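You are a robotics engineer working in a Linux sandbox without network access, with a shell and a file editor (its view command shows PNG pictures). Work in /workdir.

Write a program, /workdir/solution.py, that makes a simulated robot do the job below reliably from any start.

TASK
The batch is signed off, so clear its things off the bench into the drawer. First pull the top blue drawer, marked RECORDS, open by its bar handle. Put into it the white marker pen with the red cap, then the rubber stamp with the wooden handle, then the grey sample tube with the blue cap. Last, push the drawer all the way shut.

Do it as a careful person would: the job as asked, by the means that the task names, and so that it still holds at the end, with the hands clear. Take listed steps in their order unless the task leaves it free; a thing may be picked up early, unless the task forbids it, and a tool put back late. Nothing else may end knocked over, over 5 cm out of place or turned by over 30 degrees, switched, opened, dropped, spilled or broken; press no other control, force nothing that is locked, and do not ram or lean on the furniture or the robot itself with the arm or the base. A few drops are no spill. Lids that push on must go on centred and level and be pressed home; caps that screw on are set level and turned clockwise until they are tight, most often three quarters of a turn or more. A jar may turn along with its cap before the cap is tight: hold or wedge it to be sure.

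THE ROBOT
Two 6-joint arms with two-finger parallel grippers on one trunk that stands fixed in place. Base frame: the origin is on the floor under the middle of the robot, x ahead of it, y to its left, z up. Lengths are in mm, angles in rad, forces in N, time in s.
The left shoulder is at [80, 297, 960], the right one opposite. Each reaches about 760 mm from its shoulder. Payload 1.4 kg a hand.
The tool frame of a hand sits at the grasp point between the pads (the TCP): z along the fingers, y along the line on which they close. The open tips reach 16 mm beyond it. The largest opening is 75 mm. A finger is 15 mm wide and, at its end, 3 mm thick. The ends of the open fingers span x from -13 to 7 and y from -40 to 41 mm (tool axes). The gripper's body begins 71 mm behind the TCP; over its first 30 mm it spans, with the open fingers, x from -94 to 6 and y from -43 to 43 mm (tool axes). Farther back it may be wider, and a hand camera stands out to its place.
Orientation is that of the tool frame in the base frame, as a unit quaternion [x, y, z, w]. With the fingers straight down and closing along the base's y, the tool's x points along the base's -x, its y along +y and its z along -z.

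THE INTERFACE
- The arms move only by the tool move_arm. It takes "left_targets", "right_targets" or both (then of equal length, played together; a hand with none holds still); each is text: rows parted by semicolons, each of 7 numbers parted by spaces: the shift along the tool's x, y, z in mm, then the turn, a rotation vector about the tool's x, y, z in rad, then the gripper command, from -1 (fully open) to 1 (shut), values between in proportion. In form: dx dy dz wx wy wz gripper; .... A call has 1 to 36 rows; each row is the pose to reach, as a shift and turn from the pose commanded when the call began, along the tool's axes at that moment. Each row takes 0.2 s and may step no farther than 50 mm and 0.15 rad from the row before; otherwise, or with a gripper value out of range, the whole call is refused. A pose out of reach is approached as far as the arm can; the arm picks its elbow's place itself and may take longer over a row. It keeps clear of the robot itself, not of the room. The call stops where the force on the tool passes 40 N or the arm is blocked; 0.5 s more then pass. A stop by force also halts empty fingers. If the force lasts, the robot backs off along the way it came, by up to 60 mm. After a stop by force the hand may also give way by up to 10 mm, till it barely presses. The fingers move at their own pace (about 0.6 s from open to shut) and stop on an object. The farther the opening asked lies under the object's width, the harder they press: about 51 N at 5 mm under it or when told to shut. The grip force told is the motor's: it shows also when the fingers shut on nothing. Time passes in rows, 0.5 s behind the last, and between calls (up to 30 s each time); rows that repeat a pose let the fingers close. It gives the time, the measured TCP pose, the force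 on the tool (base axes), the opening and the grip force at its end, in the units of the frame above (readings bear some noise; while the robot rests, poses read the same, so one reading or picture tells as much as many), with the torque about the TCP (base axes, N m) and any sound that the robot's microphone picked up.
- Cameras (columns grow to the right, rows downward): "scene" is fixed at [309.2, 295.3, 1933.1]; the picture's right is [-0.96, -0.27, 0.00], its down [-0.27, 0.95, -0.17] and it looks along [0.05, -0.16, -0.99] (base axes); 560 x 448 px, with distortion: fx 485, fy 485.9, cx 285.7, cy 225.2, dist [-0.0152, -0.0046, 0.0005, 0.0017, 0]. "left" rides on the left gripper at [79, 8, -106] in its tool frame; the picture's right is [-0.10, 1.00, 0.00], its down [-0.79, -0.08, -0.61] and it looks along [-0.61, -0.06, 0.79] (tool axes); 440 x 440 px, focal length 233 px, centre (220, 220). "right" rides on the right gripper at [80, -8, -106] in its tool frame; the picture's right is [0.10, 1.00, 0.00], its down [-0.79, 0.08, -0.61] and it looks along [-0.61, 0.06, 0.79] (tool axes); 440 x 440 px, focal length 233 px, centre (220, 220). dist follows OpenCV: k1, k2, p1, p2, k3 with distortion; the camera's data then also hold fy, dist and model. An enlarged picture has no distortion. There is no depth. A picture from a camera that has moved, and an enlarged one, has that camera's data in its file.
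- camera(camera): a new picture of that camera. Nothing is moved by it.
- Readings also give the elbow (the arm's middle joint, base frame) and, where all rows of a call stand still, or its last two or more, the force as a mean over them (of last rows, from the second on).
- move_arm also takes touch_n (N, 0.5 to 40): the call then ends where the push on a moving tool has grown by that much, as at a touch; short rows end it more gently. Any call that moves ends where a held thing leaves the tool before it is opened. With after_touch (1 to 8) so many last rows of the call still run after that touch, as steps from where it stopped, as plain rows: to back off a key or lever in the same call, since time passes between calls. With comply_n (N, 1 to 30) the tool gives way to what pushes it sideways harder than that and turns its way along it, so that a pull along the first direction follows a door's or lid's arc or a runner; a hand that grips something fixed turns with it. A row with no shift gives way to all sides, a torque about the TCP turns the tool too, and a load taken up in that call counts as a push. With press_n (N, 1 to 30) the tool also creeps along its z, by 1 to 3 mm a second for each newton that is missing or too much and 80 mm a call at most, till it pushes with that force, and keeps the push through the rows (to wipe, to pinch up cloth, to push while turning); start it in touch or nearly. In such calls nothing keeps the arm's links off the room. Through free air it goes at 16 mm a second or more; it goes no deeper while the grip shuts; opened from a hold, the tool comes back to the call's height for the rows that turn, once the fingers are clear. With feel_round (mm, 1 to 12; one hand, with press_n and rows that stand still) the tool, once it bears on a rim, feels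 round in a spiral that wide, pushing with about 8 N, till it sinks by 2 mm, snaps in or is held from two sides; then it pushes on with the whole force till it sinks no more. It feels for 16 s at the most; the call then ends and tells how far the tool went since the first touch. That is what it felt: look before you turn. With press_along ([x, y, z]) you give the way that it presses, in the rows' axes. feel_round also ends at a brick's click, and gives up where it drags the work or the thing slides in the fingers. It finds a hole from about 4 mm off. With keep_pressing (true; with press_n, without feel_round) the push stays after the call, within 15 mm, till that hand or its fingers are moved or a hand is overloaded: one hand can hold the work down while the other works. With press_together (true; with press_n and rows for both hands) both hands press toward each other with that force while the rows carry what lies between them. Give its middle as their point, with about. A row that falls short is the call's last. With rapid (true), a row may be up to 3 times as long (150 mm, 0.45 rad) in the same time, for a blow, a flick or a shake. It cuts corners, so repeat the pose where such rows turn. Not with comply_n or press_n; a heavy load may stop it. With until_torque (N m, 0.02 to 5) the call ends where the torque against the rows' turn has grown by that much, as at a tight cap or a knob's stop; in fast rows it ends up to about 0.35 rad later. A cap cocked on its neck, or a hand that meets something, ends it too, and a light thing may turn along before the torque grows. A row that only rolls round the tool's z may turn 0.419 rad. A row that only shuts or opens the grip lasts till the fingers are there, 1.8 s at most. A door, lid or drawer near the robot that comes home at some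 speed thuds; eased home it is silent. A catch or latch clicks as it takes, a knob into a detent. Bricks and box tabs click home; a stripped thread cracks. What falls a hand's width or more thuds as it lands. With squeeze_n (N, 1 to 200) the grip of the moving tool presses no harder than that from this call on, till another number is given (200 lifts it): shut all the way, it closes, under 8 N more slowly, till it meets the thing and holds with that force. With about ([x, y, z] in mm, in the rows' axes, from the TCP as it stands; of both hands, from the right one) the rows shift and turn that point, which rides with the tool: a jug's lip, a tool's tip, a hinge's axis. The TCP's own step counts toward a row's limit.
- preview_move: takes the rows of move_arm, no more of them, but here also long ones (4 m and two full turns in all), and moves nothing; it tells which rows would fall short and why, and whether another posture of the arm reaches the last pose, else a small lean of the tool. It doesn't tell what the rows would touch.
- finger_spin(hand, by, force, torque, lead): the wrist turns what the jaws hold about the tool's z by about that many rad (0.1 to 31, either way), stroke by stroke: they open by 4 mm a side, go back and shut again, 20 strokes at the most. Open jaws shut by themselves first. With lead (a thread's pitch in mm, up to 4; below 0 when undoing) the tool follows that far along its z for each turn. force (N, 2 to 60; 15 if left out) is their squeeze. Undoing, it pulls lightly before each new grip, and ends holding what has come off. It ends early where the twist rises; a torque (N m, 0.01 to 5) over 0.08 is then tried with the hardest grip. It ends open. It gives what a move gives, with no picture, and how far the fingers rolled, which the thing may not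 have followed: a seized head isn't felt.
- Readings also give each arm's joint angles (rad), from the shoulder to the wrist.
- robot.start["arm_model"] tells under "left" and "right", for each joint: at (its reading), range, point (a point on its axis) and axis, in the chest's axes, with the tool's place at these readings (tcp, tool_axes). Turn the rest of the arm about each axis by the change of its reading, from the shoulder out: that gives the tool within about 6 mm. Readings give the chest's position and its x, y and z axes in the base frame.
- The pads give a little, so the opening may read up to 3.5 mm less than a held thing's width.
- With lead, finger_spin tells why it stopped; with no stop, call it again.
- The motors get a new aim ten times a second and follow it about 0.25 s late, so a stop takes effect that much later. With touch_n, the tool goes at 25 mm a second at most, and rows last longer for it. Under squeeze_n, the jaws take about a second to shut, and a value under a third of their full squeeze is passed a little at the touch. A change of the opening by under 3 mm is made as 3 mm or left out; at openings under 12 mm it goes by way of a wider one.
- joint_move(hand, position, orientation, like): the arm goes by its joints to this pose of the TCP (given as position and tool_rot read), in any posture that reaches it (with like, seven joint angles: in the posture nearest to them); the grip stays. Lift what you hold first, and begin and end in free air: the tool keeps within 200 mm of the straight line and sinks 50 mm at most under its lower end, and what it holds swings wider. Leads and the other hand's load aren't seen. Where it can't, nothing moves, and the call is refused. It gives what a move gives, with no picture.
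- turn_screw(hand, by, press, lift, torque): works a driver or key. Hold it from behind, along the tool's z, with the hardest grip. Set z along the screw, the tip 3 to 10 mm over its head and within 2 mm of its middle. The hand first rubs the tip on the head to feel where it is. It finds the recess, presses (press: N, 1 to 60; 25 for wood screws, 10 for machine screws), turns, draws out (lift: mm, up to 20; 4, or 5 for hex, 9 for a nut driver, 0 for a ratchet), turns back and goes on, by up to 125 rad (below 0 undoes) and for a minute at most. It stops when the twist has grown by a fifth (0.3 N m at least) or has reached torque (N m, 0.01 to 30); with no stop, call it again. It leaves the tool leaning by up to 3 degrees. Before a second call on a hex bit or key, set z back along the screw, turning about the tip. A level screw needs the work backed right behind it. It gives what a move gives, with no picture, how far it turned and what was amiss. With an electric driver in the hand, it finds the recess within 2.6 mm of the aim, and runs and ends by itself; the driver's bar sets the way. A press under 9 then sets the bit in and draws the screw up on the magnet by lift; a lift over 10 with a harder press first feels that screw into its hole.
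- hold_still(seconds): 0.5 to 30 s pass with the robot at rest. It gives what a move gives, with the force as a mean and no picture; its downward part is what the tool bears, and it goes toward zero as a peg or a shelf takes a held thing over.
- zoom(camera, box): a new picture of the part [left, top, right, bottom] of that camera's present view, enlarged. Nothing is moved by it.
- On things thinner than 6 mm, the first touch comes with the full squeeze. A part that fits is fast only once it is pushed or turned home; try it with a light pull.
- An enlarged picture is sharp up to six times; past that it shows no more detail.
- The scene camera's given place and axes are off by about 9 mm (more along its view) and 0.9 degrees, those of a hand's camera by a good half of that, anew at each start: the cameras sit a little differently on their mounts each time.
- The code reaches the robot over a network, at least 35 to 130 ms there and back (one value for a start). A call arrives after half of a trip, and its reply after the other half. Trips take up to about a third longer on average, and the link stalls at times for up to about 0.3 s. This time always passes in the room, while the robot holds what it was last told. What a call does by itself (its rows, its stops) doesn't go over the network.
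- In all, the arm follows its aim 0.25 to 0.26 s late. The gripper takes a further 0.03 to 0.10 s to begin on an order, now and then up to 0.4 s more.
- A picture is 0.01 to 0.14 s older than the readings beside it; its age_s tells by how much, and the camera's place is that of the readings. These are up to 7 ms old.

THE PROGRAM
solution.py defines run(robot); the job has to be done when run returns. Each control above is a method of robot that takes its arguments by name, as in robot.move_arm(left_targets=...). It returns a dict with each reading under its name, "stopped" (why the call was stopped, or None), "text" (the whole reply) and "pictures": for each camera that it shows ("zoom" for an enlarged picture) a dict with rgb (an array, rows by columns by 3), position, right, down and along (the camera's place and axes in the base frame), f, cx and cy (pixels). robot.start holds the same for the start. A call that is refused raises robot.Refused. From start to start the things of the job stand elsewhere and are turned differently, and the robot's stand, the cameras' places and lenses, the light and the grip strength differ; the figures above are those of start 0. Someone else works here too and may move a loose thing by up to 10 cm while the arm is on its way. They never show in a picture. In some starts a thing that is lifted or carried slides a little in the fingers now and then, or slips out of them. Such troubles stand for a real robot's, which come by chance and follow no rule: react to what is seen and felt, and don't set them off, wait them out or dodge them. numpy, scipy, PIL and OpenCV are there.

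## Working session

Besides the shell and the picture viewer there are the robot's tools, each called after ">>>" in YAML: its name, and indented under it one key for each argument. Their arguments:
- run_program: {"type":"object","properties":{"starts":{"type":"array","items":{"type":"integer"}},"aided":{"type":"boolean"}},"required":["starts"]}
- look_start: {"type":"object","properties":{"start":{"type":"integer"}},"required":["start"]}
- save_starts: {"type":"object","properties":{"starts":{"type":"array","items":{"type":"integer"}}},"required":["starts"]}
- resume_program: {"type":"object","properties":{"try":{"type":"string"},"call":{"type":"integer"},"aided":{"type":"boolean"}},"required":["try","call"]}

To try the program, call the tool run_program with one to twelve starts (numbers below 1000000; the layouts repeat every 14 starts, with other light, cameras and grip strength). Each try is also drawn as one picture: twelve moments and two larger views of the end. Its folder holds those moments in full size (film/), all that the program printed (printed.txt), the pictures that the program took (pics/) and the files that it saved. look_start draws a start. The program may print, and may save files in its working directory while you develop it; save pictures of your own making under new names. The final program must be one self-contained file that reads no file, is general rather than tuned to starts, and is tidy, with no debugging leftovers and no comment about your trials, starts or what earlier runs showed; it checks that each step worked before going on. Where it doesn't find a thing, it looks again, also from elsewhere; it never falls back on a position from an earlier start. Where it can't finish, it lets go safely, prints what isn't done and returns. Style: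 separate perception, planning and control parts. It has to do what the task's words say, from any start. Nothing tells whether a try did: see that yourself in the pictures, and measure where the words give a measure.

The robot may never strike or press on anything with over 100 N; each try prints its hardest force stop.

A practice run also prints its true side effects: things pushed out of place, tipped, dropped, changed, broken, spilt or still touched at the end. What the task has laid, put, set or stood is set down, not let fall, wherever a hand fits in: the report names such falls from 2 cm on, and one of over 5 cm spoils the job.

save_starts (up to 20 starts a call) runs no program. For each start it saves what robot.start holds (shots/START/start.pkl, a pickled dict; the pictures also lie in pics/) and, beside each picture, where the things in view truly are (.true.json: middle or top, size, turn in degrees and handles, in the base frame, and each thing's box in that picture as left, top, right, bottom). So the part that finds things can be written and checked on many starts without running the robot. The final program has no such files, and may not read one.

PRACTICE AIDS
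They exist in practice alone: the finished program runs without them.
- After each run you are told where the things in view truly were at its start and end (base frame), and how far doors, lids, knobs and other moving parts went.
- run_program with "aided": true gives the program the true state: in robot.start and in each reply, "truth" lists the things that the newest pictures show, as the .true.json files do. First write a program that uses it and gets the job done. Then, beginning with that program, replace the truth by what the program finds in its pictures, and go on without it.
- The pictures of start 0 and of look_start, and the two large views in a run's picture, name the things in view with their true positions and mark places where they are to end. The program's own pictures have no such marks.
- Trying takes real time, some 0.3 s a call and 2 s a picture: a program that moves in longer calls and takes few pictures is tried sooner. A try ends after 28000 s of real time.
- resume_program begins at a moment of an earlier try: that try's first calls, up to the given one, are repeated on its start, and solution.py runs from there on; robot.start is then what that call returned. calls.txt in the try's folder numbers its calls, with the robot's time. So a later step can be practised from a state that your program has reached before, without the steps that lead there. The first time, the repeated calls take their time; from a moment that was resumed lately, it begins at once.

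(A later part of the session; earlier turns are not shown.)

>>> run_program:
  starts: [27,23,25,37,38,39]

```text
start 27: the program ran to its end; ended at 276 s after 175 calls; force stops 1, the hardest at 40 N; side effects: none; picture: runs/016_start27/film.png
truly, at the start (base frame, mm): top right drawer middle [620.0, 400.0, 702.0], slid to 0.0 (shut 0.0, open 400.0); marker pen middle [205.0, 769.0, 859.0], turned 158.0 degrees; rubber stamp middle [378.0, 390.0, 889.0], turned 91.0 degrees; short tool tube middle [353.0, 555.0, 897.0], turned 9.0 degrees; tube cap middle [353.0, 555.0, 940.0], turned 9.0 degrees; start key middle [652.0, 305.0, 1050.0], slid to -0.0 (shut 0.0, open 4.0); main switch middle [657.0, 296.0, 950.0], turned to 90.0 degrees (shut 0.0, open 90.0); pulse key middle [474.0, 722.0, 909.0], slid to -0.0 (shut 0.0, open 4.0); stop key middle [698.0, 259.0, 1050.0], slid to -0.0 (shut 0.0, open 4.0)
truly, at the end (base frame, mm): top right drawer middle [620.0, 400.0, 702.0], slid to 0.0 (shut 0.0, open 400.0); rubber stamp middle [621.0, 362.0, 716.0], turned 13.0 degrees; short tool tube middle [716.0, 309.0, 724.0], turned -54.0 degrees
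truly, parts that move: top right drawer slides from 0 (shut) to 400 (open) mm: 0 at the start, 0 to 318.8 on the way, 0 at the end; start key slides from 0 (shut) to 4 (open) mm: -0 at the start, -0 to -0 on the way, -0 at the end; main switch turns from 0 (shut) to 90 (open) degrees: 90 at the start, 90 to 90 on the way, 90 at the end; pulse key slides from 0 (shut) to 4 (open) mm: -0 at the start, -0 to -0 on the way, -0 at the end; stop key slides from 0 (shut) to 4 (open) mm: -0 at the start, -0 to -0 on the way, -0 at the end; reference key slides from 0 (shut) to 4 (open) mm: -0 at the start, -0 to -0 on the way, -0 at the end; park key slides from 0 (shut) to 4 (open) mm: -0 at the start, -0 to -0 on the way, -0 at the end; time dial turns from 0 (shut) to 120 (open) degrees: 0 at the start, 0 to 0 on the way, 0 at the end
The marker pen, the rubber stamp and the sample tube are in the drawer, and it is shut.

start 23: the program ran to its end; ended at 500 s after 389 calls; force stops 0; side effects: none; picture: runs/016_start23/film.png
truly, at the start (base frame, mm): top right drawer middle [771.0, -5.0, 702.0], slid to 0.0 (shut 0.0, open 400.0); marker pen middle [626.0, 497.0, 859.0], turned -106.0 degrees; rubber stamp middle [754.0, 189.0, 889.0], turned 177.0 degrees; short tool tube middle [646.0, 373.0, 897.0], turned 157.0 degrees; clamp switch middle [723.0, -285.0, 950.0], turned to 0.0 degrees (shut 0.0, open 60.0); time dial middle [723.0, -195.0, 950.0], turned to 0.0 degrees (shut 0.0, open 120.0); park key middle [726.0, -290.0, 1050.0], slid to -0.0 (shut 0.0, open 4.0); reference key middle [726.0, -225.0, 1050.0], slid to -0.0 (shut 0.0, open 4.0); main switch middle [724.0, -105.0, 950.0], turned to 90.0 degrees (shut 0.0, open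 90.0); tube cap middle [646.0, 373.0, 940.0], turned 157.0 degrees; emergency stop middle [703.0, -330.0, 1130.0], slid to -0.0 (shut 0.0, open 8.0); stop key middle [726.0, -160.0, 1050.0], slid to -0.0 (shut 0.0, open 4.0); start key middle [726.0, -95.0, 1050.0], slid to -0.0 (shut 0.0, open 4.0)
truly, at the end (base frame, mm): top right drawer middle [554.0, -5.0, 702.0], slid to 217.0 (shut 0.0, open 400.0); marker pen middle [632.0, 504.0, 859.0], turned -173.0 degrees; top right drawer top [593.0, -5.0, 677.0], turned -90.0 degrees; rubber stamp middle [754.0, 189.0, 889.0], turned 177.0 degrees; short tool tube middle [625.0, 291.0, 897.0], turned 120.0 degrees; tube cap middle [625.0, 291.0, 940.0], turned 120.0 degrees; pulse key middle [896.0, 325.0, 909.0], slid to -0.0 (shut 0.0, open 4.0); emergency stop middle [703.0, -330.0, 1130.0], slid to -0.0 (shut 0.0, open 8.0); park key middle [726.0, -290.0, 1050.0], slid to -0.0 (shut 0.0, open 4.0); clamp switch middle [723.0, -285.0, 950.0], turned to 0.0 degrees (shut 0.0, open 60.0); tool pallet middle [950.0, 660.0, 870.0], turned -90.0 degrees; reference key middle [726.0, -225.0, 1050.0], slid to -0.0 (shut 0.0, open 4.0); long sample mill middle [980.0, 610.0, 919.0], turned -30.0 degrees; time dial middle [723.0, -195.0, 950.0], turned to 0.0 degrees (shut 0.0, open 120.0); short sample mill middle [980.0, 670.0, 899.0], turned -60.0 degrees; stop key middle [726.0, -160.0, 1050.0], slid to -0.0 (shut 0.0, open 4.0)
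truly, parts that move: top right drawer slides from 0 (shut) to 400 (open) mm: 0 at the start, 0 to 217 on the way, 217 at the end; clamp switch turns from 0 (shut) to 60 (open) degrees: 0 at the start, 0 to 0 on the way, 0 at the end; time dial turns from 0 (shut) to 120 (open) degrees: 0 at the start, 0 to 0 on the way, 0 at the end; park key slides from 0 (shut) to 4 (open) mm: -0 at the start, -0 to -0 on the way, -0 at the end; reference key slides from 0 (shut) to 4 (open) mm: -0 at the start, -0 to -0 on the way, -0 at the end; main switch turns from 0 (shut) to 90 (open) degrees: 90 at the start, 90 to 90 on the way, 90 at the end; emergency stop slides from 0 (shut) to 8 (open) mm: -0 at the start, -0 to -0 on the way, -0 at the end; stop key slides from 0 (shut) to 4 (open) mm: -0 at the start, -0 to -0 on the way, -0 at the end
Stopped, as the marker pen cannot be brought into the drawer. Not done: put the marker pen into the drawer; put the rubber stamp into the drawer; put the sample tube into the drawer; shut the drawer.

start 25: the program ran to its end; ended at 86 s after 67 calls; force stops 0; side effects: none; picture: runs/016_start25/film.png
truly, at the start (base frame, mm): top right drawer middle [832.0, 471.0, 702.0], slid to 0.0 (shut 0.0, open 400.0); marker pen middle [416.0, 834.0, 859.0], turned -52.0 degrees; rubber stamp middle [655.0, 621.0, 889.0], turned 17.0 degrees; short tool tube middle [602.0, 542.0, 897.0], turned -67.0 degrees; tube cap middle [602.0, 542.0, 940.0], turned -67.0 degrees
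truly, at the end (base frame, mm): top right drawer middle [600.0, 239.0, 702.0], slid to 328.2 (shut 0.0, open 400.0); marker pen middle [455.0, 855.0, 858.0], turned -64.0 degrees; top right drawer top [627.0, 266.0, 677.0], turned -45.0 degrees; rubber stamp middle [655.0, 621.0, 889.0], turned 17.0 degrees; short tool tube middle [602.0, 542.0, 897.0], turned -67.0 degrees; pulse key middle [687.0, 793.0, 909.0], slid to -0.0 (shut 0.0, open 4.0); tube cap middle [602.0, 542.0, 940.0], turned -67.0 degrees; long sample mill middle [544.0, 1054.0, 919.0], turned 15.0 degrees; tool pallet middle [488.0, 1068.0, 870.0], turned -45.0 degrees; short sample mill middle [502.0, 1096.0, 899.0], turned -15.0 degrees; short sample mill middle [460.0, 1138.0, 899.0], turned -45.0 degrees
truly, parts that move: top right drawer slides from 0 (shut) to 400 (open) mm: 0 at the start, 0 to 328.2 on the way, 328.2 at the end; start key slides from 0 (shut) to 4 (open) mm: -0 at the start, -0 to -0 on the way, -0 at the end; main switch turns from 0 (shut) to 90 (open) degrees: 90 at the start, 90 to 90 on the way, 90 at the end; stop key slides from 0 (shut) to 4 (open) mm: -0 at the start, -0 to -0 on the way, -0 at the end; time dial turns from 0 (shut) to 120 (open) degrees: 0 at the start, 0 to 0 on the way, 0 at the end; reference key slides from 0 (shut) to 4 (open) mm: -0 at the start, -0 to -0 on the way, -0 at the end; clamp switch turns from 0 (shut) to 60 (open) degrees: 0 at the start, 0 to 0 on the way, 0 at the end; second right drawer slides from 0 (shut) to 400 (open) mm: 0 at the start, 0 to 0 on the way, 0 at the end
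Stopped, as -1.00267 is not a number from -1 to 1. Not done: put the marker pen into the drawer; put the rubber stamp into the drawer; put the sample tube into the drawer; shut the drawer.

start 37: the program ran to its end; ended at 537 s after 392 calls; force stops 0; side effects: none; picture: runs/016_start37/film.png
truly, at the start (base frame, mm): top right drawer middle [771.0, -5.0, 702.0], slid to 0.0 (shut 0.0, open 400.0); marker pen middle [626.0, 497.0, 859.0], turned -106.0 degrees; rubber stamp middle [754.0, 189.0, 889.0], turned 177.0 degrees; short tool tube middle [646.0, 373.0, 897.0], turned 157.0 degrees; clamp switch middle [723.0, -285.0, 950.0], turned to 0.0 degrees (shut 0.0, open 60.0); time dial middle [723.0, -195.0, 950.0], turned to 0.0 degrees (shut 0.0, open 120.0); park key middle [726.0, -290.0, 1050.0], slid to -0.0 (shut 0.0, open 4.0); reference key middle [726.0, -225.0, 1050.0], slid to -0.0 (shut 0.0, open 4.0); main switch middle [724.0, -105.0, 950.0], turned to 90.0 degrees (shut 0.0, open 90.0); tube cap middle [646.0, 373.0, 940.0], turned 157.0 degrees; emergency stop middle [703.0, -330.0, 1130.0], slid to -0.0 (shut 0.0, open 8.0); stop key middle [726.0, -160.0, 1050.0], slid to -0.0 (shut 0.0, open 4.0); start key middle [726.0, -95.0, 1050.0], slid to -0.0 (shut 0.0, open 4.0)
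truly, at the end (base frame, mm): top right drawer middle [771.0, -5.0, 702.0], slid to 0.0 (shut 0.0, open 400.0); marker pen middle [718.0, -133.0, 687.0], turned 87.0 degrees; rubber stamp middle [589.0, 106.0, 866.0], turned 134.0 degrees; short tool tube middle [733.0, 3.0, 724.0], turned 2.0 degrees
truly, parts that move: top right drawer slides from 0 (shut) to 400 (open) mm: 0 at the start, 0 to 261.7 on the way, 0 at the end; clamp switch turns from 0 (shut) to 60 (open) degrees: 0 at the start, 0 to 0 on the way, 0 at the end; time dial turns from 0 (shut) to 120 (open) degrees: 0 at the start, 0 to 0 on the way, 0 at the end; park key slides from 0 (shut) to 4 (open) mm: -0 at the start, -0 to -0 on the way, -0 at the end; reference key slides from 0 (shut) to 4 (open) mm: -0 at the start, -0 to -0 on the way, -0 at the end; main switch turns from 0 (shut) to 90 (open) degrees: 90 at the start, 90 to 90 on the way, 90 at the end; emergency stop slides from 0 (shut) to 8 (open) mm: -0 at the start, -0 to -0 on the way, -0 at the end; stop key slides from 0 (shut) to 4 (open) mm: -0 at the start, -0 to -0 on the way, -0 at the end
The marker pen, the rubber stamp and the sample tube are in the drawer, and it is shut.

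start 38: the program ran to its end; ended at 375 s after 239 calls; force stops 0; side effects: none; picture: runs/016_start38/film.png
truly, at the start (base frame, mm): top right drawer middle [832.0, 471.0, 702.0], slid to 0.0 (shut 0.0, open 400.0); marker pen middle [431.0, 806.0, 859.0], turned 173.0 degrees; rubber stamp middle [489.0, 596.0, 889.0], turned 124.0 degrees; short tool tube middle [376.0, 730.0, 897.0], turned -150.0 degrees; tube cap middle [376.0, 730.0, 940.0], turned -150.0 degrees
truly, at the end (base frame, mm): top right drawer middle [832.0, 471.0, 702.0], slid to -0.0 (shut 0.0, open 400.0); rubber stamp middle [810.0, 496.0, 716.0], turned 74.0 degrees; short tool tube middle [733.0, 575.0, 724.0], turned -57.0 degrees
truly, parts that move: top right drawer slides from 0 (shut) to 400 (open) mm: 0 at the start, 0 to 328.6 on the way, -0 at the end; main switch turns from 0 (shut) to 90 (open) degrees: 90 at the start, 90 to 90 on the way, 90 at the end; time dial turns from 0 (shut) to 120 (open) degrees: 0 at the start, 0 to 0 on the way, 0 at the end; start key slides from 0 (shut) to 4 (open) mm: -0 at the start, -0 to -0 on the way, -0 at the end; second right drawer slides from 0 (shut) to 400 (open) mm: 0 at the start, 0 to 0 on the way, 0 at the end; clamp switch turns from 0 (shut) to 60 (open) degrees: 0 at the start, 0 to 0 on the way, 0 at the end; stop key slides from 0 (shut) to 4 (open) mm: -0 at the start, -0 to -0 on the way, -0 at the end; reference key slides from 0 (shut) to 4 (open) mm: -0 at the start, -0 to -0 on the way, -0 at the end
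The marker pen, the rubber stamp and the sample tube are in the drawer, and it is shut.

start 39: the program ran to its end; ended at 122 s after 142 calls; force stops 0; side effects: none; picture: runs/016_start39/film.png
truly, at the start (base frame, mm): top right drawer middle [832.0, 471.0, 702.0], slid to 0.0 (shut 0.0, open 400.0); marker pen middle [416.0, 834.0, 859.0], turned -52.0 degrees; rubber stamp middle [655.0, 621.0, 889.0], turned 17.0 degrees; short tool tube middle [602.0, 542.0, 897.0], turned -67.0 degrees; tube cap middle [602.0, 542.0, 940.0], turned -67.0 degrees
truly, at the end (base frame, mm): top right drawer middle [600.0, 239.0, 702.0], slid to 328.3 (shut 0.0, open 400.0); marker pen middle [440.0, 843.0, 860.0], turned -46.0 degrees; top right drawer top [627.0, 266.0, 677.0], turned -45.0 degrees; rubber stamp middle [655.0, 621.0, 889.0], turned 17.0 degrees; short tool tube middle [602.0, 542.0, 897.0], turned -67.0 degrees; tube cap middle [602.0, 542.0, 940.0], turned -67.0 degrees; pulse key middle [687.0, 793.0, 909.0], slid to -0.0 (shut 0.0, open 4.0); long sample mill middle [544.0, 1054.0, 919.0], turned 15.0 degrees; tool pallet middle [488.0, 1068.0, 870.0], turned -45.0 degrees; short sample mill middle [502.0, 1096.0, 899.0], turned -15.0 degrees; bath lid middle [913.0, 722.0, 991.0], turned to -0.0 degrees (shut 0.0, open 105.0)
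truly, parts that move: top right drawer slides from 0 (shut) to 400 (open) mm: 0 at the start, 0 to 328.3 on the way, 328.3 at the end; start key slides from 0 (shut) to 4 (open) mm: -0 at the start, -0 to -0 on the way, -0 at the end; main switch turns from 0 (shut) to 90 (open) degrees: 90 at the start, 90 to 90 on the way, 90 at the end; stop key slides from 0 (shut) to 4 (open) mm: -0 at the start, -0 to -0 on the way, -0 at the end; time dial turns from 0 (shut) to 120 (open) degrees: 0 at the start, 0 to 0 on the way, 0 at the end; second right drawer slides from 0 (shut) to 400 (open) mm: 0 at the start, 0 to 0 on the way, 0 at the end; clamp switch turns from 0 (shut) to 60 (open) degrees: 0 at the start, 0 to 0 on the way, 0 at the end; reference key slides from 0 (shut) to 4 (open) mm: -0 at the start, -0 to -0 on the way, -0 at the end
Stopped, as the marker pen cannot be brought into the drawer. Not done: put the marker pen into the drawer; put the rubber stamp into the drawer; put the sample tube into the drawer; shut the drawer.
```

```bash
cd /workdir; grep -vE '^\s+(glide|settle|go|park|look_over|look\(|look_from)' runs/016_start37/log.txt | cut -c1-140 | sed -E 's/ \[[0-9.]+s\]$//' | awk '/stow\(rubber/,/stow\(sample/' | head -120
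```

```text
stow(rubber stamp)->None 
stow(sample tube)->None 
```

```bash
cd /workdir; grep -vE '^\s+(glide|settle|go|park|look_over|look\(|look_from)' runs/016_start39/log.txt | cut -c1-140 | sed -E 's/ \[[0-9.]+s\]$//' | head -60
```

```text
survey()->None 
  #1 marker pen [404. 863. 859.] h-50 c13 e0.0
  #2 rubber stamp [651. 651. 875.] h20 c8 e0.0
  #3 sample tube [599. 569. 898.] h-6 c1 e0.0
find_drawer()->None 
 #4 bars [683.5 363.4   0. ] c2 e1.5 jump[-11.3  16.    1.3]
open_drawer()->None 
 plan_pull([<<run_path>.Hand object at 0x)->left 340.0 [ 0.9  0.  -0.3] [ 0.9  0.  -0.3]
 come_to_bar(left,0,[150, 125, 100, 75])->True 
 sight_bar(left)->True 
  #5 bars [684.4 362.5   0. ] c4 e0.6 jump[12.2 -3.7  6.2]
 plan_pull([<<run_path>.Hand object at 0x)->left 340.0 [ 0.9  0.  -0.3] [ 0.9  0.  -0.3]
 come_to_bar(left,0,[70, 55.0])->True 
 sight_bar(left)->True 
  #6 bars [682.6 364.4   0. ] c5 e0.8 jump[-3.4  1.2 -1.5]
 grip_bar(left,0)->True 
  sight_bar(left)->True 
   #7 bars [683.4 363.2   0. ] c4 e0.2 jump[0.5 0.1 1.3]
  shut(40)->None lag[0.1 1.6 0.3] gap11.9 F3 t29
 slide_drawer(left,340.0,20.0)->True opening 329.7 lag[7.8 6.7 7.8] gap11.9 F8 t36
 align_drawer()->None 
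  #8 front end 16.0
stow(marker pen)->EXC 
  #9 marker pen [404. 864. 859.] h-50 c12 e0.0
  #10 rubber stamp [651. 652. 875.] h20 c7 e0.0
  #11 sample tube [599. 569. 898.] h-6 c1 e0.0
 move_once(marker pen)->None 
  sight(left,marker pen)->True 
     #12 marker pen [404. 865. 859.] h-47 c4 e2.2 jump[ -3.  -13.5 -12.8]
  choose_move(left,marker pen)->(G(marker pen s-2.9 gap75 tilt37),plan_landing_in_drawer) 
  line_up(left,G(marker pen s-2.9 gap75 tilt37))->G(marker pen s-2.9 gap75 tilt37) 
    #13 marker pen [404. 863. 859.] h-47 c2 e0.6 jump[1.4 5.5 8.4]
   follow_up(left,G(marker pen s-2.9 gap75 tilt37))->G(marker pen s-2.9 gap75 tilt37) 
    #14 marker pen [405. 863. 859.] h-48 c2 e0.2 jump[0.  1.4 1.4]
   follow_up(left,G(marker pen s-2.9 gap75 tilt37))->G(marker pen s-2.9 gap75 tilt37) 
  take(left,G(marker pen s-2.9 gap75 tilt37))->False 
   lower_onto([434. 816. 869.],16)->True lag[ 0.2 -0.3  0.7] gap74.9 F5 t66
   shut(25)->None lag[1.8 2.9 4.3] gap0.0 F3 t70
  sight(left,marker pen)->True 
     #15 marker pen [439. 878. 859.] h-41 c2 e1.2 jump[-6.8 -2.6 -1.1]
  #16 marker pen [429. 872. 859.] h-44 c12 e0.0
  #17 rubber stamp [651. 651. 875.] h20 c6 e0.0
  #18 sample tube [599. 569. 898.] h-6 c1 e0.0
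 move_once(marker pen)->None 
  sight(left,marker pen)->True 
     #19 marker pen [430. 872. 859.] h-40 c4 e2.8 jump[3.1 1.7 6. ]
  choose_move(left,marker pen)->(None,plan_landing_on_bench) 
  #20 marker pen [429. 873. 859.] h-44 c13 e0.0
  #21 rubber stamp [652. 652. 875.] h20 c7 e0.0
  #22 sample tube [599. 569. 898.] h-7 c1 e0.0
 move_once(marker pen)->None 
  sight(left,marker pen)->True 
     #23 marker pen [430. 871. 859.] h-40 c3 e0.8 jump[2.7 5.5 1.9]
  choose_move(left,marker pen)->(None,plan_landing_on_bench) 
  #24 marker pen [429. 872. 859.] h-44 c13 e0.0
  #25 rubber stamp [651. 651. 875.] h20 c7 e0.0
  #26 sample tube [599. 569. 898.] h-5 c1 e0.0
 move_once(marker pen)->None 
  sight(left,marker pen)->True 
     #27 rubber stamp [650. 653. 875.] h20 c3 e1.6 jump[ 2.9 -4.1  2.1]
```

```bash
cd /workdir; cat > dev/short.sh <<'EOF'
#!/bin/bash
# dev/short.sh RUN [from-regex] : condensed log
grep -vE '^\s+(glide|settle|go|park|look_over|look\(|look_from|follow_up|sight|come_to|plan_pull|move_once)' /workdir/runs/$1/log.txt | sed -E 's/ \[[0-9.]+s\]$//; s/plan_landing_//g; s/marker pen/M/g; s/rubber stamp/S/g; s/sample tube/T/g; s/left,//; s/->G\(.*\)/->ok/; s/ +/ /g' | awk "/${2:-.}/{p=1} p" | cut -c1-120
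EOF
chmod +x dev/short.sh; dev/short.sh 016_start37 'stow.M' | head -130
```

```text
stow(M)->None 
 #9 M [631. 493. 859.] h-106 c13 e0.0
 #10 S [759. 187. 875.] h-1 c4 e0.0
 #11 T [651. 371. 898.] h4 c2 e0.0
 #12 T [650. 371. 898.] h-16 c2 e0.8 jump[20.9 -2.3 1.8]
 #12 M [630. 494. 859.] h-106 c3 e0.3 jump[-2.5 -0.1 3. ]
 choose_move(M)->(G(M s6.0 gap75 tilt36),in_drawer) 
 line_up(G(M s6.0 gap75 tilt36))->ok 
 #13 M [631. 493. 859.] h-107 c3 e0.7 jump[-6.2 -3.6 -5.9]
 #14 M [631. 495. 859.] h-105 c4 e0.6 jump[ 2.3 -2.1 -0.6]
 take(G(M s6.0 gap75 tilt36))->True 
 lower_onto([624. 485. 868.],16)->True lag[-0. -0.8 7. ] gap75.1 F5 t65
 shut(25)->None lag[ 2.1 -0.4 8.4] gap15.4 F7 t69
 set_down(G(M s6.0 gap75 tilt36),in_drawer)->False 
 STOP stopped in row 5 (left hand): the held thing left the tool; the commanded pose is now the measured one [] [-6.6, -
 #15 T [650. 369. 898.] h-15 c2 e1.1 jump[-1.3 2.7 2.9]
 #15 M [679. 470. 859.] h-110 c4 e0.2 NEW jump[ 0.1 -0.1 -1. ]
 #17 S [759. 187. 875.] h-1 c5 e0.0
 #18 T [650. 371. 898.] h-13 c2 e0.0
 #19 T [650. 371. 898.] h-13 c2 e0.1 jump[-1.7 -0.3 0.2]
 #19 M [679. 471. 859.] h-111 c4 e0.5 jump[ 0.3 -0.7 -1.8]
 choose_move(M)->(G(S s4.1 gap75 tilt56),on_bench) 
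 line_up(G(S s4.1 gap75 tilt56))->ok 
 #20 S [757. 187. 875.] h-6 c5 e1.5 jump[2.7 7.5 6.9]
 #21 S [758. 188. 875.] h-6 c4 e0.1 jump[-1.1 0.4 1. ]
 take(G(S s4.1 gap75 tilt56))->True 
 shut(25)->None lag[ 0.9 -2. 3. ] gap29.7 F8 t100
 set_down(G(S s4.1 gap75 tilt56),on_bench)->True 
 lower_onto([628. 144. 910.],30)->True lag[ 2.1 -1. 3.5] gap29.7 F10 t116
 #22 S [630. 141. 875.] h-60 c5 e0.4 jump[ 0.6 -1.9 1.1]
 #24 S [632. 138. 875.] h-58 c3 e0.0
 #26 T [651. 372. 898.] h-22 c1 e0.2 jump[-0.7 -1.1 -2.4]
 #26 S [631. 139. 875.] h-57 c6 e1.0 jump[ 0.2 -0.7 -0.1]
 #26 M [678. 471. 859.] h-109 c3 e0.1 jump[-0.9 -0.5 0.4]
 choose_move(M)->(G(S s8.1 gap75 tilt35),on_bench) 
 line_up(G(S s8.1 gap75 tilt35))->ok 
 #27 S [632. 138. 875.] h-57 c2 e0.6 jump[-2.7 0.5 3.4]
 #28 S [633. 139. 875.] h-56 c2 e0.2 jump[ 1.3 -0.8 0.2]
 take(G(S s8.1 gap75 tilt35))->False 
 #29 S [633. 140. 875.] h-56 c2 e0.2 jump[1.7 0.9 1. ]
 #30 S [632. 138. 875.] h-58 c4 e0.0
 #33 T [652. 373. 898.] h-25 c2 e0.5 jump[ 0.7 -1.8 -2.8]
 #33 M [679. 473. 859.] h-109 c6 e0.8 jump[ 0.5 -1.5 -1.7]
 choose_move(M)->(G(S s8.1 gap75 tilt35),on_bench) 
 line_up(G(S s8.1 gap75 tilt35))->ok 
 #34 S [631. 137. 875.] h-57 c3 e0.3 jump[-0.8 2.4 1.8]
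 #35 S [633. 133. 875.] h-57 c7 e0.8 jump[-1.7 1.5 0.6]
 take(G(S s8.1 gap75 tilt35))->False 
 #36 S [633. 132. 875.] h-57 c5 e1.2 jump[ 1.5 -1.1 3.8]
 #37 S [632. 138. 875.] h-58 c4 e0.0
 #40 T [652. 371. 898.] h-22 c2 e0.5 jump[ 2.9 1.5 -3.4]
 #40 M [679. 472. 859.] h-109 c4 e0.8 jump[ 0.3 0.5 -3.7]
 choose_move(M)->(G(S s7.8 gap75 tilt42),on_bench) 
 line_up(G(S s7.8 gap75 tilt42))->ok 
 #41 S [632. 138. 875.] h-57 c6 e0.4 jump[3.3 3.4 1.5]
 #42 S [633. 138. 875.] h-57 c9 e0.6 jump[-0.5 0.5 -0.9]
 take(G(S s7.8 gap75 tilt42))->True 
 shut(25)->None lag[-2. 0.5 -4.2] gap30.2 F1 t202
 set_down(G(S s7.8 gap75 tilt42),on_bench)->True 
 lower_onto([626. 144. 910.],30)->True lag[1.7 1.3 1.7] gap30.2 F3 t219
 #43 S [628. 144. 875.] h-45 c6 e1.0 jump[ 0. -1.6 1.5]
 #44 M [680. 470. 859.] h-109 c11 e0.0
 #45 S [698. 187. 702.] h136 c15 e0.0
 #46 T [650. 371. 898.] h-22 c2 e0.0
 #47 T [651. 372. 898.] h-26 c1 e0.1 jump[-0.1 0.9 -2.5]
 #47 M [680. 472. 859.] h-109 c6 e0.5 jump[-0.7 -0.3 -1.4]
 choose_move(M)->(G(T s8.1 gap75 tilt35),on_bench) 
 line_up(G(T s8.1 gap75 tilt35))->ok 
 #48 M [681. 471. 859.] h-109 c3 e0.6 jump[-0.9 -2. -4.5]
 #48 T [653. 370. 898.] h-27 c3 e1.2 jump[1.6 1.8 1.8]
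 #49 M [680. 471. 859.] h-109 c4 e1.1 jump[ 2.3 -1. 0.7]
 #49 T [653. 370. 898.] h-28 c2 e1.3 jump[1.2 1.2 1. ]
 take(G(T s8.1 gap75 tilt35))->True 
 shut(25)->None lag[ 0.7 0.8 -9.5] gap30.2 F4 t248
 set_down(G(T s8.1 gap75 tilt35),on_bench)->True 
 lower_onto([625. 243. 937.],30)->True lag[ 1.3 -2. 9.5] gap30.2 F12 t268
 #50 T [629. 241. 898.] h-72 c1 e0.3 jump[-2.1 -1.5 1.1]
 #52 T [628. 241. 898.] h-76 c2 e0.5 jump[-4.2 -2.2 0. ]
 #52 M [681. 467. 859.] h-110 c5 e0.6 jump[ 2.1 2.3 -0.4]
 choose_move(M)->(G(M s5.3 gap75 tilt36),in_drawer) 
 line_up(G(M s5.3 gap75 tilt36))->ok 
 #53 M [681. 470. 859.] h-109 c3 e0.6 jump[-0.4 0.3 -3. ]
 #54 M [681. 468. 859.] h-109 c3 e0.5 jump[ 0.1 1.9 -0.7]
 take(G(M s5.3 gap75 tilt36))->False 
 lower_onto([665. 438. 868.],16)->True lag[ 2.2 4.1 13.3] gap75.1 F10 t295
 shut(25)->None lag[0. 0. 0.] gap0.0 F3 t299
 STOP stopped in row 1 (left hand): the held thing left the tool; the commanded pose is now the measured one [] [-3.3, -
 #55 M [691. 468. 859.] h-115 c5 e2.7 jump[-4.5 -5. 3.3]
 #57 T [626. 252. 898.] h-76 c2 e0.0
 #58 M [693. 469. 859.] h-114 c2 e0.4 jump[-1.3 -1.3 0.9]
 choose_move(M)->(G(M s3.5 gap75 tilt24),in_drawer) 
 line_up(G(M s3.5 gap75 tilt24))->ok 
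 #59 M [694. 468. 859.] h-114 c7 e1.8 jump[9.2 4.5 3. ]
 #60 M [694. 470. 859.] h-115 c2 e0.4 jump[ 0.3 2.4 -1.5]
 take(G(M s3.5 gap75 tilt24))->False 
 lower_onto([670. 425. 873.],16)->True lag[-1.3 2.5 4.2] gap75.1 F5 t329
 shut(25)->None lag[ 1.9 3.6 10.7] gap0.0 F2 t334
 #61 M [689. 474. 859.] h-111 c5 e3.0 jump[ 9.4 -2.9 1.7]
 #62 T [626. 252. 898.] h-74 c2 e0.0
 #63 M [689. 477. 859.] h-110 c3 e0.4 jump[ 1.4 1.6 -2.6]
 choose_move(M)->(G(M s4.9 gap75 tilt36),in_drawer) 
 line_up(G(M s4.9 gap75 tilt36))->ok 
 #64 M [689. 478. 859.] h-110 c3 e1.7 jump[11.5 -1.1 -4.3]
 #65 M [690. 478. 859.] h-109 c3 e1.5 jump[4. 1.9 2.8]
 take(G(M s4.9 gap75 tilt36))->False 
 lower_onto([681. 469. 868.],16)->True lag[-1.6 0.7 1.4] gap75.1 F14 t358
 shut(25)->None lag[ 0. 1.1 -0.2] gap15.9 F4 t363
 STOP stopped in row 6 (left hand): the held thing left the tool; the commanded pose is now the measured one [] [0.4, -0
 #66 M [680. 473. 859.] h-132 c4 e2.9 jump[-4.6 -9.1 -1.3]
 #68 T [626. 252. 898.] h-74 c2 e0.0
 #69 M [684. 472. 859.] h-131 c3 e0.2 jump[-0.5 -0.3 -0.9]
 choose_move(M)->(G(M s5.7 gap75 tilt35),in_drawer) 
 line_up(G(M s5.7 gap75 tilt35))->ok 
 #70 M [684. 473. 859.] h-131 c11 e0.5 jump[ 4.1 -1.1 3.1]
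 #71 M [685. 472. 859.] h-131 c10 e0.3 jump[-0. 1.1 1.3]
 take(G(M s5.7 gap75 tilt35))->True 
 lower_onto([658. 448. 866.],16)->True lag[ 1.6 -0.2 9.5] gap75.1 F7 t391
 shut(25)->None lag[ 1.3 -0.8 9.3] gap17.0 F3 t395
 set_down(G(M s5.7 gap75 tilt35),in_drawer)->True 
 lower_onto([ 464. -106. 693.],30)->True lag[ 3.5 -3.2 2.9] gap17.0 F7 t418
 #72 M [ 467. -145. 686.] h89 c4 e0.3 jump[ 2.7 -1.6 3.7]
stow(S)->None 
stow(T)->None 
 #73 T [626. 252. 898.] h-74 c2 e0.0
 #74 T [627. 252. 898.] h-70 c2 e0.4 jump[ 2.2 -3. -4.2]
 choose_move(T)->(G(T s8.3 gap75 tilt28),in_drawer) 
 line_up(G(T s8.3 gap75 tilt28))->ok 
 #75 T [628. 251. 898.] h-73 c2 e0.8 jump[ 3.5 4.9 -5.4]
 #76 T [628. 251. 898.] h-73 c2 e0.3 jump[ 2. 0.9 -0.3]
 take(G(T s8.3 gap75 tilt28))->True 
```

View /workdir/runs/016_start37/views0.png

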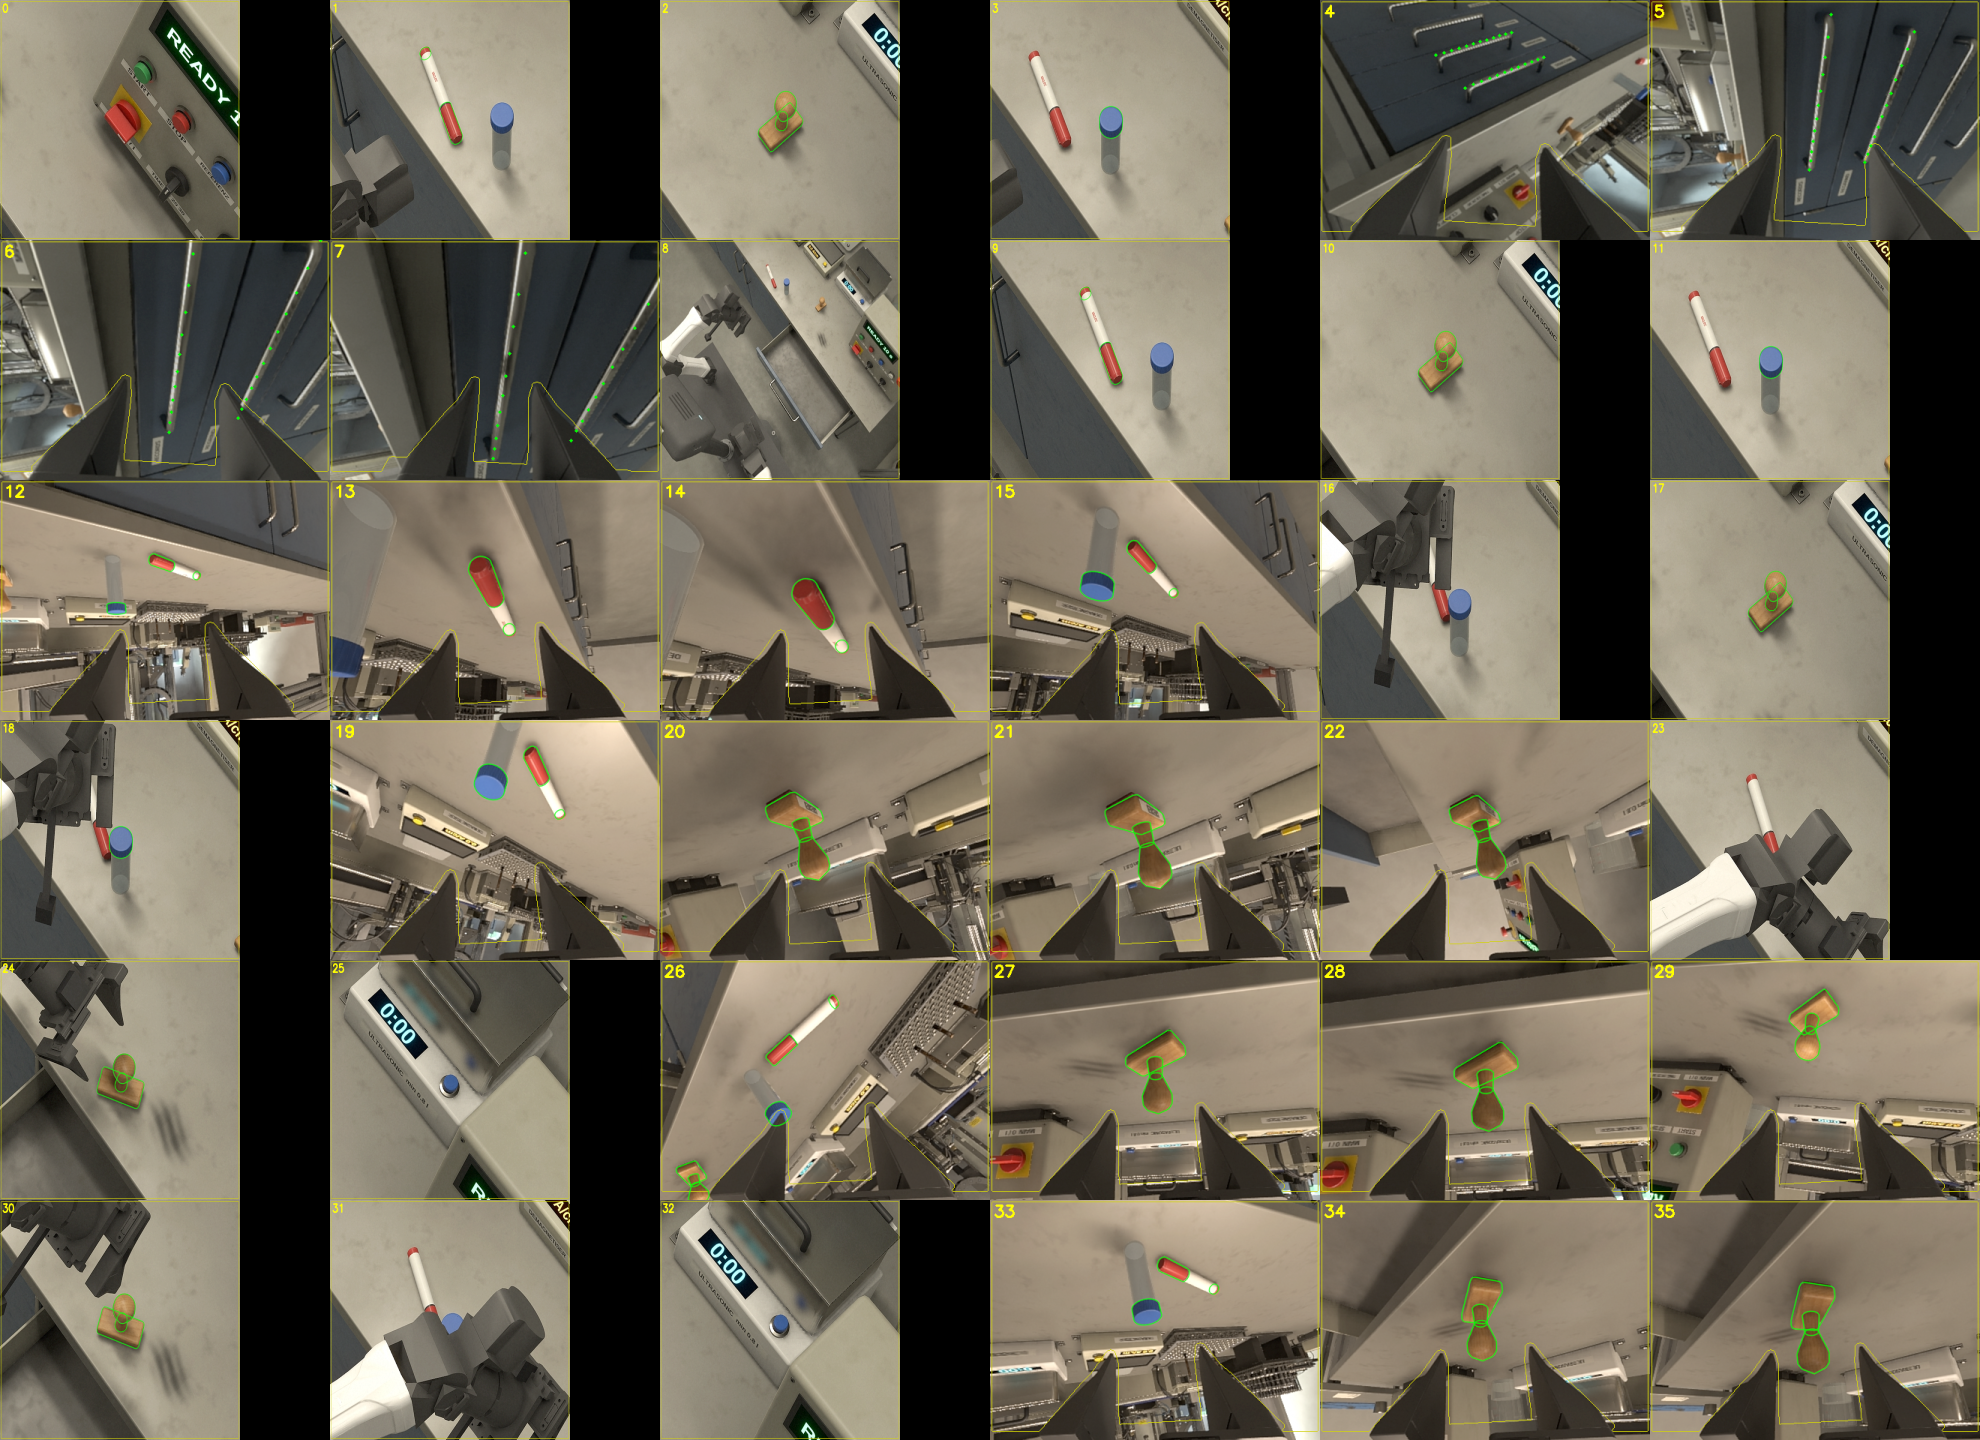

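```bash
cd /workdir; f() { sed -E 's/ \[[0-9.]+s\]$//; s/ +/ /g' | cut -c1-110; }; grep -A12 -E '^  take\(left,G\(marker.*False' runs/016_start37/log.txt | grep -E 'take|glide|shut|lower' | f; echo; grep -B3 -A4 -E '^  take\(left,G\(rubber.*False' runs/016_start37/log.txt | grep -E 'take|glide|settle' | f; echo 39; grep -A9 -E '^  take\(' runs/016_start39/log.txt | f;  echo 25; dev/short.sh 016_start25 stow.M | head -30
```

```text
 take(left,G(marker pen s5.3 gap75 tilt36))->False 
 glide([665. 438. 876.])->True lag[1. 0.9 3.2] gap75.1 F17 t289
 lower_onto([665. 438. 868.],16)->True lag[ 2.2 4.1 13.3] gap75.1 F10 t295
 glide([665. 438. 872.])->True lag[1.9 2.1 4.1] gap75.1 F9 t290
 glide([665. 438. 868.])->True lag[1.6 2.1 7.2] gap75.1 F9 t291
 glide([665. 438. 864.])->True lag[ 1.6 1.8 11.6] gap75.1 F9 t292
 glide([665. 438. 860.])->True lag[ 1.7 1.4 14.9] gap75.1 F7 t293
 glide([665. 438. 875.])->True lag[ 2.2 4.1 13.3] gap75.1 F10 t295
 shut(25)->None lag[0. 0. 0.] gap0.0 F3 t299
 glide([649. 425. 925.])->True lag[-5.7 -0.5 -8.4] gap75.1 F11 t303
 take(left,G(marker pen s3.5 gap75 tilt24))->False 
 glide([670. 425. 881.])->True lag[1.2 0.1 3.5] gap75.1 F11 t324
 lower_onto([670. 425. 873.],16)->True lag[-1.3 2.5 4.2] gap75.1 F5 t329
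 glide([670. 425. 877.])->True lag[2. 1.3 6. ] gap75.1 F8 t325
 glide([670. 425. 873.])->True lag[2.2 0.8 9.3] gap75.1 F6 t326
 glide([670. 425. 869.])->True lag[ 2.3 0. 12.8] gap75.1 F10 t328
 glide([670. 425. 881.])->True lag[-1.3 2.5 4.2] gap75.1 F5 t329
 shut(25)->None lag[ 1.9 3.6 10.7] gap0.0 F2 t334
 glide([657. 413. 922.])->True lag[-2.2 -0.5 -6.6] gap75.1 F7 t338
 take(left,G(marker pen s4.9 gap75 tilt36))->False 
 glide([681. 469. 876.])->True lag[ 9.6 2.7 28.4] gap75.1 F12 t356
 lower_onto([681. 469. 868.],16)->True lag[-1.6 0.7 1.4] gap75.1 F14 t358
 glide([681. 469. 872.])->True lag[-0.6 1. 5.3] gap75.1 F7 t357
 glide([681. 469. 877.])->True lag[-1.6 0.7 1.4] gap75.1 F14 t358
 shut(25)->None lag[ 0. 1.1 -0.2] gap15.9 F4 t363
 glide([674. 464. 903.])->False lag[0. 0. 0.] gap0.0 F1 t365
 glide([681. 469. 885.])->False lag[0. 0. 0.] gap0.0 F1 t365
 glide([654. 448. 945.])->True lag[-0.5 1.1 2.3] gap75.1 F10 t369

 take(left,G(rubber stamp s8.1 gap75 tilt35))->False 
 glide([629. 139. 911.])->True lag[ 5.2 -1.1 2.7] gap74.8 F10 t137
 settle(2)->6.4 lag[-1.5 2.1 -5.9] gap74.8 F3 t140
 glide([603. 141. 942.])->True lag[-0.7 1.3 -4.9] gap74.8 F10 t144
 take(left,G(rubber stamp s8.1 gap75 tilt35))->False 
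 glide([631. 135. 911.])->True lag[ 4.8 -0.2 4. ] gap74.8 F11 t165
 settle(2)->8.4 lag[ 1.2 -0.6 8.3] gap74.8 F9 t168
 glide([611. 150. 956.])->True lag[-0.4 0.7 -6.4] gap74.8 F10 t172
39
 take(left,G(marker pen s-2.9 gap75 tilt37))->False 
 glide([434. 816. 877.])->True lag[ 0.1 -0.4 0.8] gap74.9 F8 t61
 lower_onto([434. 816. 869.],16)->True lag[ 0.2 -0.3 0.7] gap74.9 F5 t66
 glide([434. 816. 873.])->True lag[0.5 0.1 5.6] gap74.9 F4 t62
 glide([434. 816. 869.])->True lag[0.6 0.2 9.7] gap74.9 F5 t63
 glide([434. 816. 865.])->True lag[ 0.5 0. 13.3] gap74.9 F3 t64
 glide([434. 816. 879.])->True lag[ 0.2 -0.3 0.7] gap74.9 F5 t66
 shut(25)->None lag[1.8 2.9 4.3] gap0.0 F3 t70
 glide([424. 790. 915.])->True lag[ 0.7 1.5 -5.2] gap74.5 F9 t74
 sight(left,marker pen)->True 
25
stow(M)->EXC 
 #9 M [416. 811. 859.] h-52 c14 e0.0
 #10 S [653. 595. 875.] h21 c11 e0.0
 #11 T [599. 519. 898.] h0 c1 e0.0
 #12 M [417. 811. 859.] h-47 c5 e2.9 jump[-10.1 17. -1.6]
 choose_move(M)->(G(M s-1.9 gap75 tilt37),in_drawer) 
 line_up(G(M s-1.9 gap75 tilt37))->ok 
 #13 M [417. 811. 859.] h-48 c2 e0.7 jump[2.6 8.3 8.4]
 #14 M [418. 810. 859.] h-49 c2 e0.4 jump[-0.8 2.3 1.5]
 take(G(M s-1.9 gap75 tilt37))->False 
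 lower_onto([430. 780. 869.],16)->True lag[ 0.8 -0.2 1.6] gap74.8 F7 t67
 shut(25)->None lag[-0.1 0.1 0.9] gap0.0 F6 t72
 #15 M [436. 818. 859.] h-60 c5 e1.8 jump[ 0.8 3.1 -5.5]
 #16 S [653. 595. 875.] h21 c11 e0.0
 #17 T [599. 519. 898.] h1 c1 e0.0
 #18 M [435. 816. 859.] h-60 c4 e0.8 jump[-2.2 0.1 -4. ]
 choose_move(M)->(G(M s-0.1 gap75 tilt37),in_drawer) 
 line_up(G(M s-0.1 gap75 tilt37))->None 
 #19 M [437. 820. 859.] h-59 c5 e3.5 jump[11.1 7.9 -0.8]
let_go()->None 
left errors [-0.9 -1.5 1.5 2.5 0.8 3.7] [ 2.9 -33.2 4. ] mount [1.8 0.6 6.6]
right errors [0. 0. 0. 0. 0. 0.] [0. 0. 0.] mount [0. 0. 0.]
```

```bash
cd /workdir; dev/short.sh 016_start23 'slide' | grep -v '^ #' | head -70
```

```text
 slide_drawer(240.0,20.0)->True opening 217.3 lag[22.7 -5.9 8. ] gap12.0 F6 t37
 align_drawer()->None 
stow(M)->EXC 
 choose_move(M)->(G(M s6.5 gap75 tilt36),on_bench) 
 line_up(G(M s6.5 gap75 tilt36))->None 
 choose_move(M)->(G(M s0.3 gap75 tilt44),on_bench) 
 line_up(G(M s0.3 gap75 tilt44))->ok 
 take(G(M s0.3 gap75 tilt44))->False 
 lower_onto([673. 487. 869.],16)->True lag[1.6 3. 9. ] gap75.0 F10 t84
 shut(25)->None lag[3. 3.4 6.4] gap0.0 F1 t88
 choose_move(M)->(G(M s-2.1 gap75 tilt44),on_bench) 
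 line_up(G(M s-2.1 gap75 tilt44))->None 
 choose_move(M)->(G(T s7.9 gap75 tilt35),on_bench) 
 line_up(G(T s7.9 gap75 tilt35))->ok 
 take(G(T s7.9 gap75 tilt35))->True 
 shut(25)->None lag[-0.5 -1.4 1.7] gap31.2 F2 t137
 set_down(G(T s7.9 gap75 tilt35),on_bench)->True 
 lower_onto([600. 302. 937.],30)->True lag[-0.2 -1.4 10. ] gap31.2 F10 t153
 choose_move(M)->(G(M s-2.9 gap75 tilt42),on_bench) 
 line_up(G(M s-2.9 gap75 tilt42))->None 
 choose_move(M)->(G(M s-4.8 gap75 tilt44),on_bench) 
 line_up(G(M s-4.8 gap75 tilt44))->None 
 choose_move(M)->(G(M s-6.2 gap75 tilt44),on_bench) 
 line_up(G(M s-6.2 gap75 tilt44))->ok 
 take(G(M s-6.2 gap75 tilt44))->True 
 lower_onto([676. 491. 869.],16)->True lag[0. 1.2 2.9] gap74.8 F1 t203
 shut(25)->None lag[-2. 0.2 -4. ] gap15.8 F13 t208
 set_down(G(M s-6.2 gap75 tilt44),on_bench)->True 
 lower_onto([591. 546. 869.],30)->True lag[-1.2 0.4 3.7] gap15.8 F4 t223
 choose_move(M)->(G(M s6.9 gap75 tilt35),on_bench) 
 line_up(G(M s6.9 gap75 tilt35))->None 
 choose_move(M)->(G(M s6.3 gap75 tilt42),on_bench) 
 line_up(G(M s6.3 gap75 tilt42))->ok 
 take(G(M s6.3 gap75 tilt42))->True 
 lower_onto([613. 556. 865.],16)->True lag[1. 0.1 7.2] gap75.0 F5 t264
 shut(25)->None lag[ 2.5 0.9 13.2] gap14.8 F4 t269
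 set_down(G(M s6.3 gap75 tilt42),on_bench)->True 
 lower_onto([614. 503. 865.],30)->True lag[ 1.7 -1.9 7.9] gap14.5 F7 t280
 choose_move(M)->(G(M s7.4 gap75 tilt28),on_bench) 
 line_up(G(M s7.4 gap75 tilt28))->ok 
 take(G(M s7.4 gap75 tilt28))->True 
 lower_onto([572. 489. 866.],16)->True lag[ 1.9 1.1 10.8] gap75.0 F4 t307
 shut(25)->None lag[ 1.7 1.1 10.7] gap16.8 F5 t311
 set_down(G(M s7.4 gap75 tilt28),on_bench)->True 
 lower_onto([570. 492. 866.],30)->True lag[ 1.8 2.1 10.5] gap16.8 F16 t321
 choose_move(M)->(G(M s7.4 gap75 tilt28),on_bench) 
 line_up(G(M s7.4 gap75 tilt28))->ok 
 take(G(M s7.4 gap75 tilt28))->True 
 lower_onto([573. 493. 866.],16)->True lag[1.1 0.2 5.9] gap75.0 F12 t349
 shut(25)->None lag[ 0.8 -0.1 5.8] gap17.8 F3 t354
 set_down(G(M s7.4 gap75 tilt28),on_bench)->True 
 lower_onto([570. 442. 866.],30)->True lag[ 1.9 -0.4 8.5] gap17.8 F6 t366
 choose_move(M)->(G(M s7.5 gap75 tilt28),on_bench) 
 line_up(G(M s7.5 gap75 tilt28))->ok 
 take(G(M s7.5 gap75 tilt28))->True 
 lower_onto([595. 448. 866.],16)->True lag[ 0.8 2. 13. ] gap74.5 F3 t396
 shut(25)->None lag[ 0. -0.2 10.7] gap15.5 F2 t400
 set_down(G(M s7.5 gap75 tilt28),on_bench)->True 
 lower_onto([593. 448. 866.],30)->True lag[ 1.9 1.3 12.3] gap15.5 F8 t411
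 choose_move(M)->(G(M s7.4 gap75 tilt28),on_bench) 
 line_up(G(M s7.4 gap75 tilt28))->ok 
 take(G(M s7.4 gap75 tilt28))->True 
 lower_onto([573. 441. 866.],16)->True lag[ 0.8 -0.7 5.8] gap75.0 F12 t439
 shut(25)->None lag[ 3.2 -0.8 10.9] gap16.5 F1 t443
 set_down(G(M s7.4 gap75 tilt28),on_bench)->True 
 lower_onto([570. 492. 866.],30)->True lag[-1.8 1.1 3.4] gap16.5 F9 t455
 choose_move(M)->(G(M s7.4 gap75 tilt28),on_bench) 
 line_up(G(M s7.4 gap75 tilt28))->ok 
 take(G(M s7.4 gap75 tilt28))->True 
 lower_onto([569. 493. 866.],16)->True lag[ 2.2 -0.1 11.3] gap74.5 F13 t481
```

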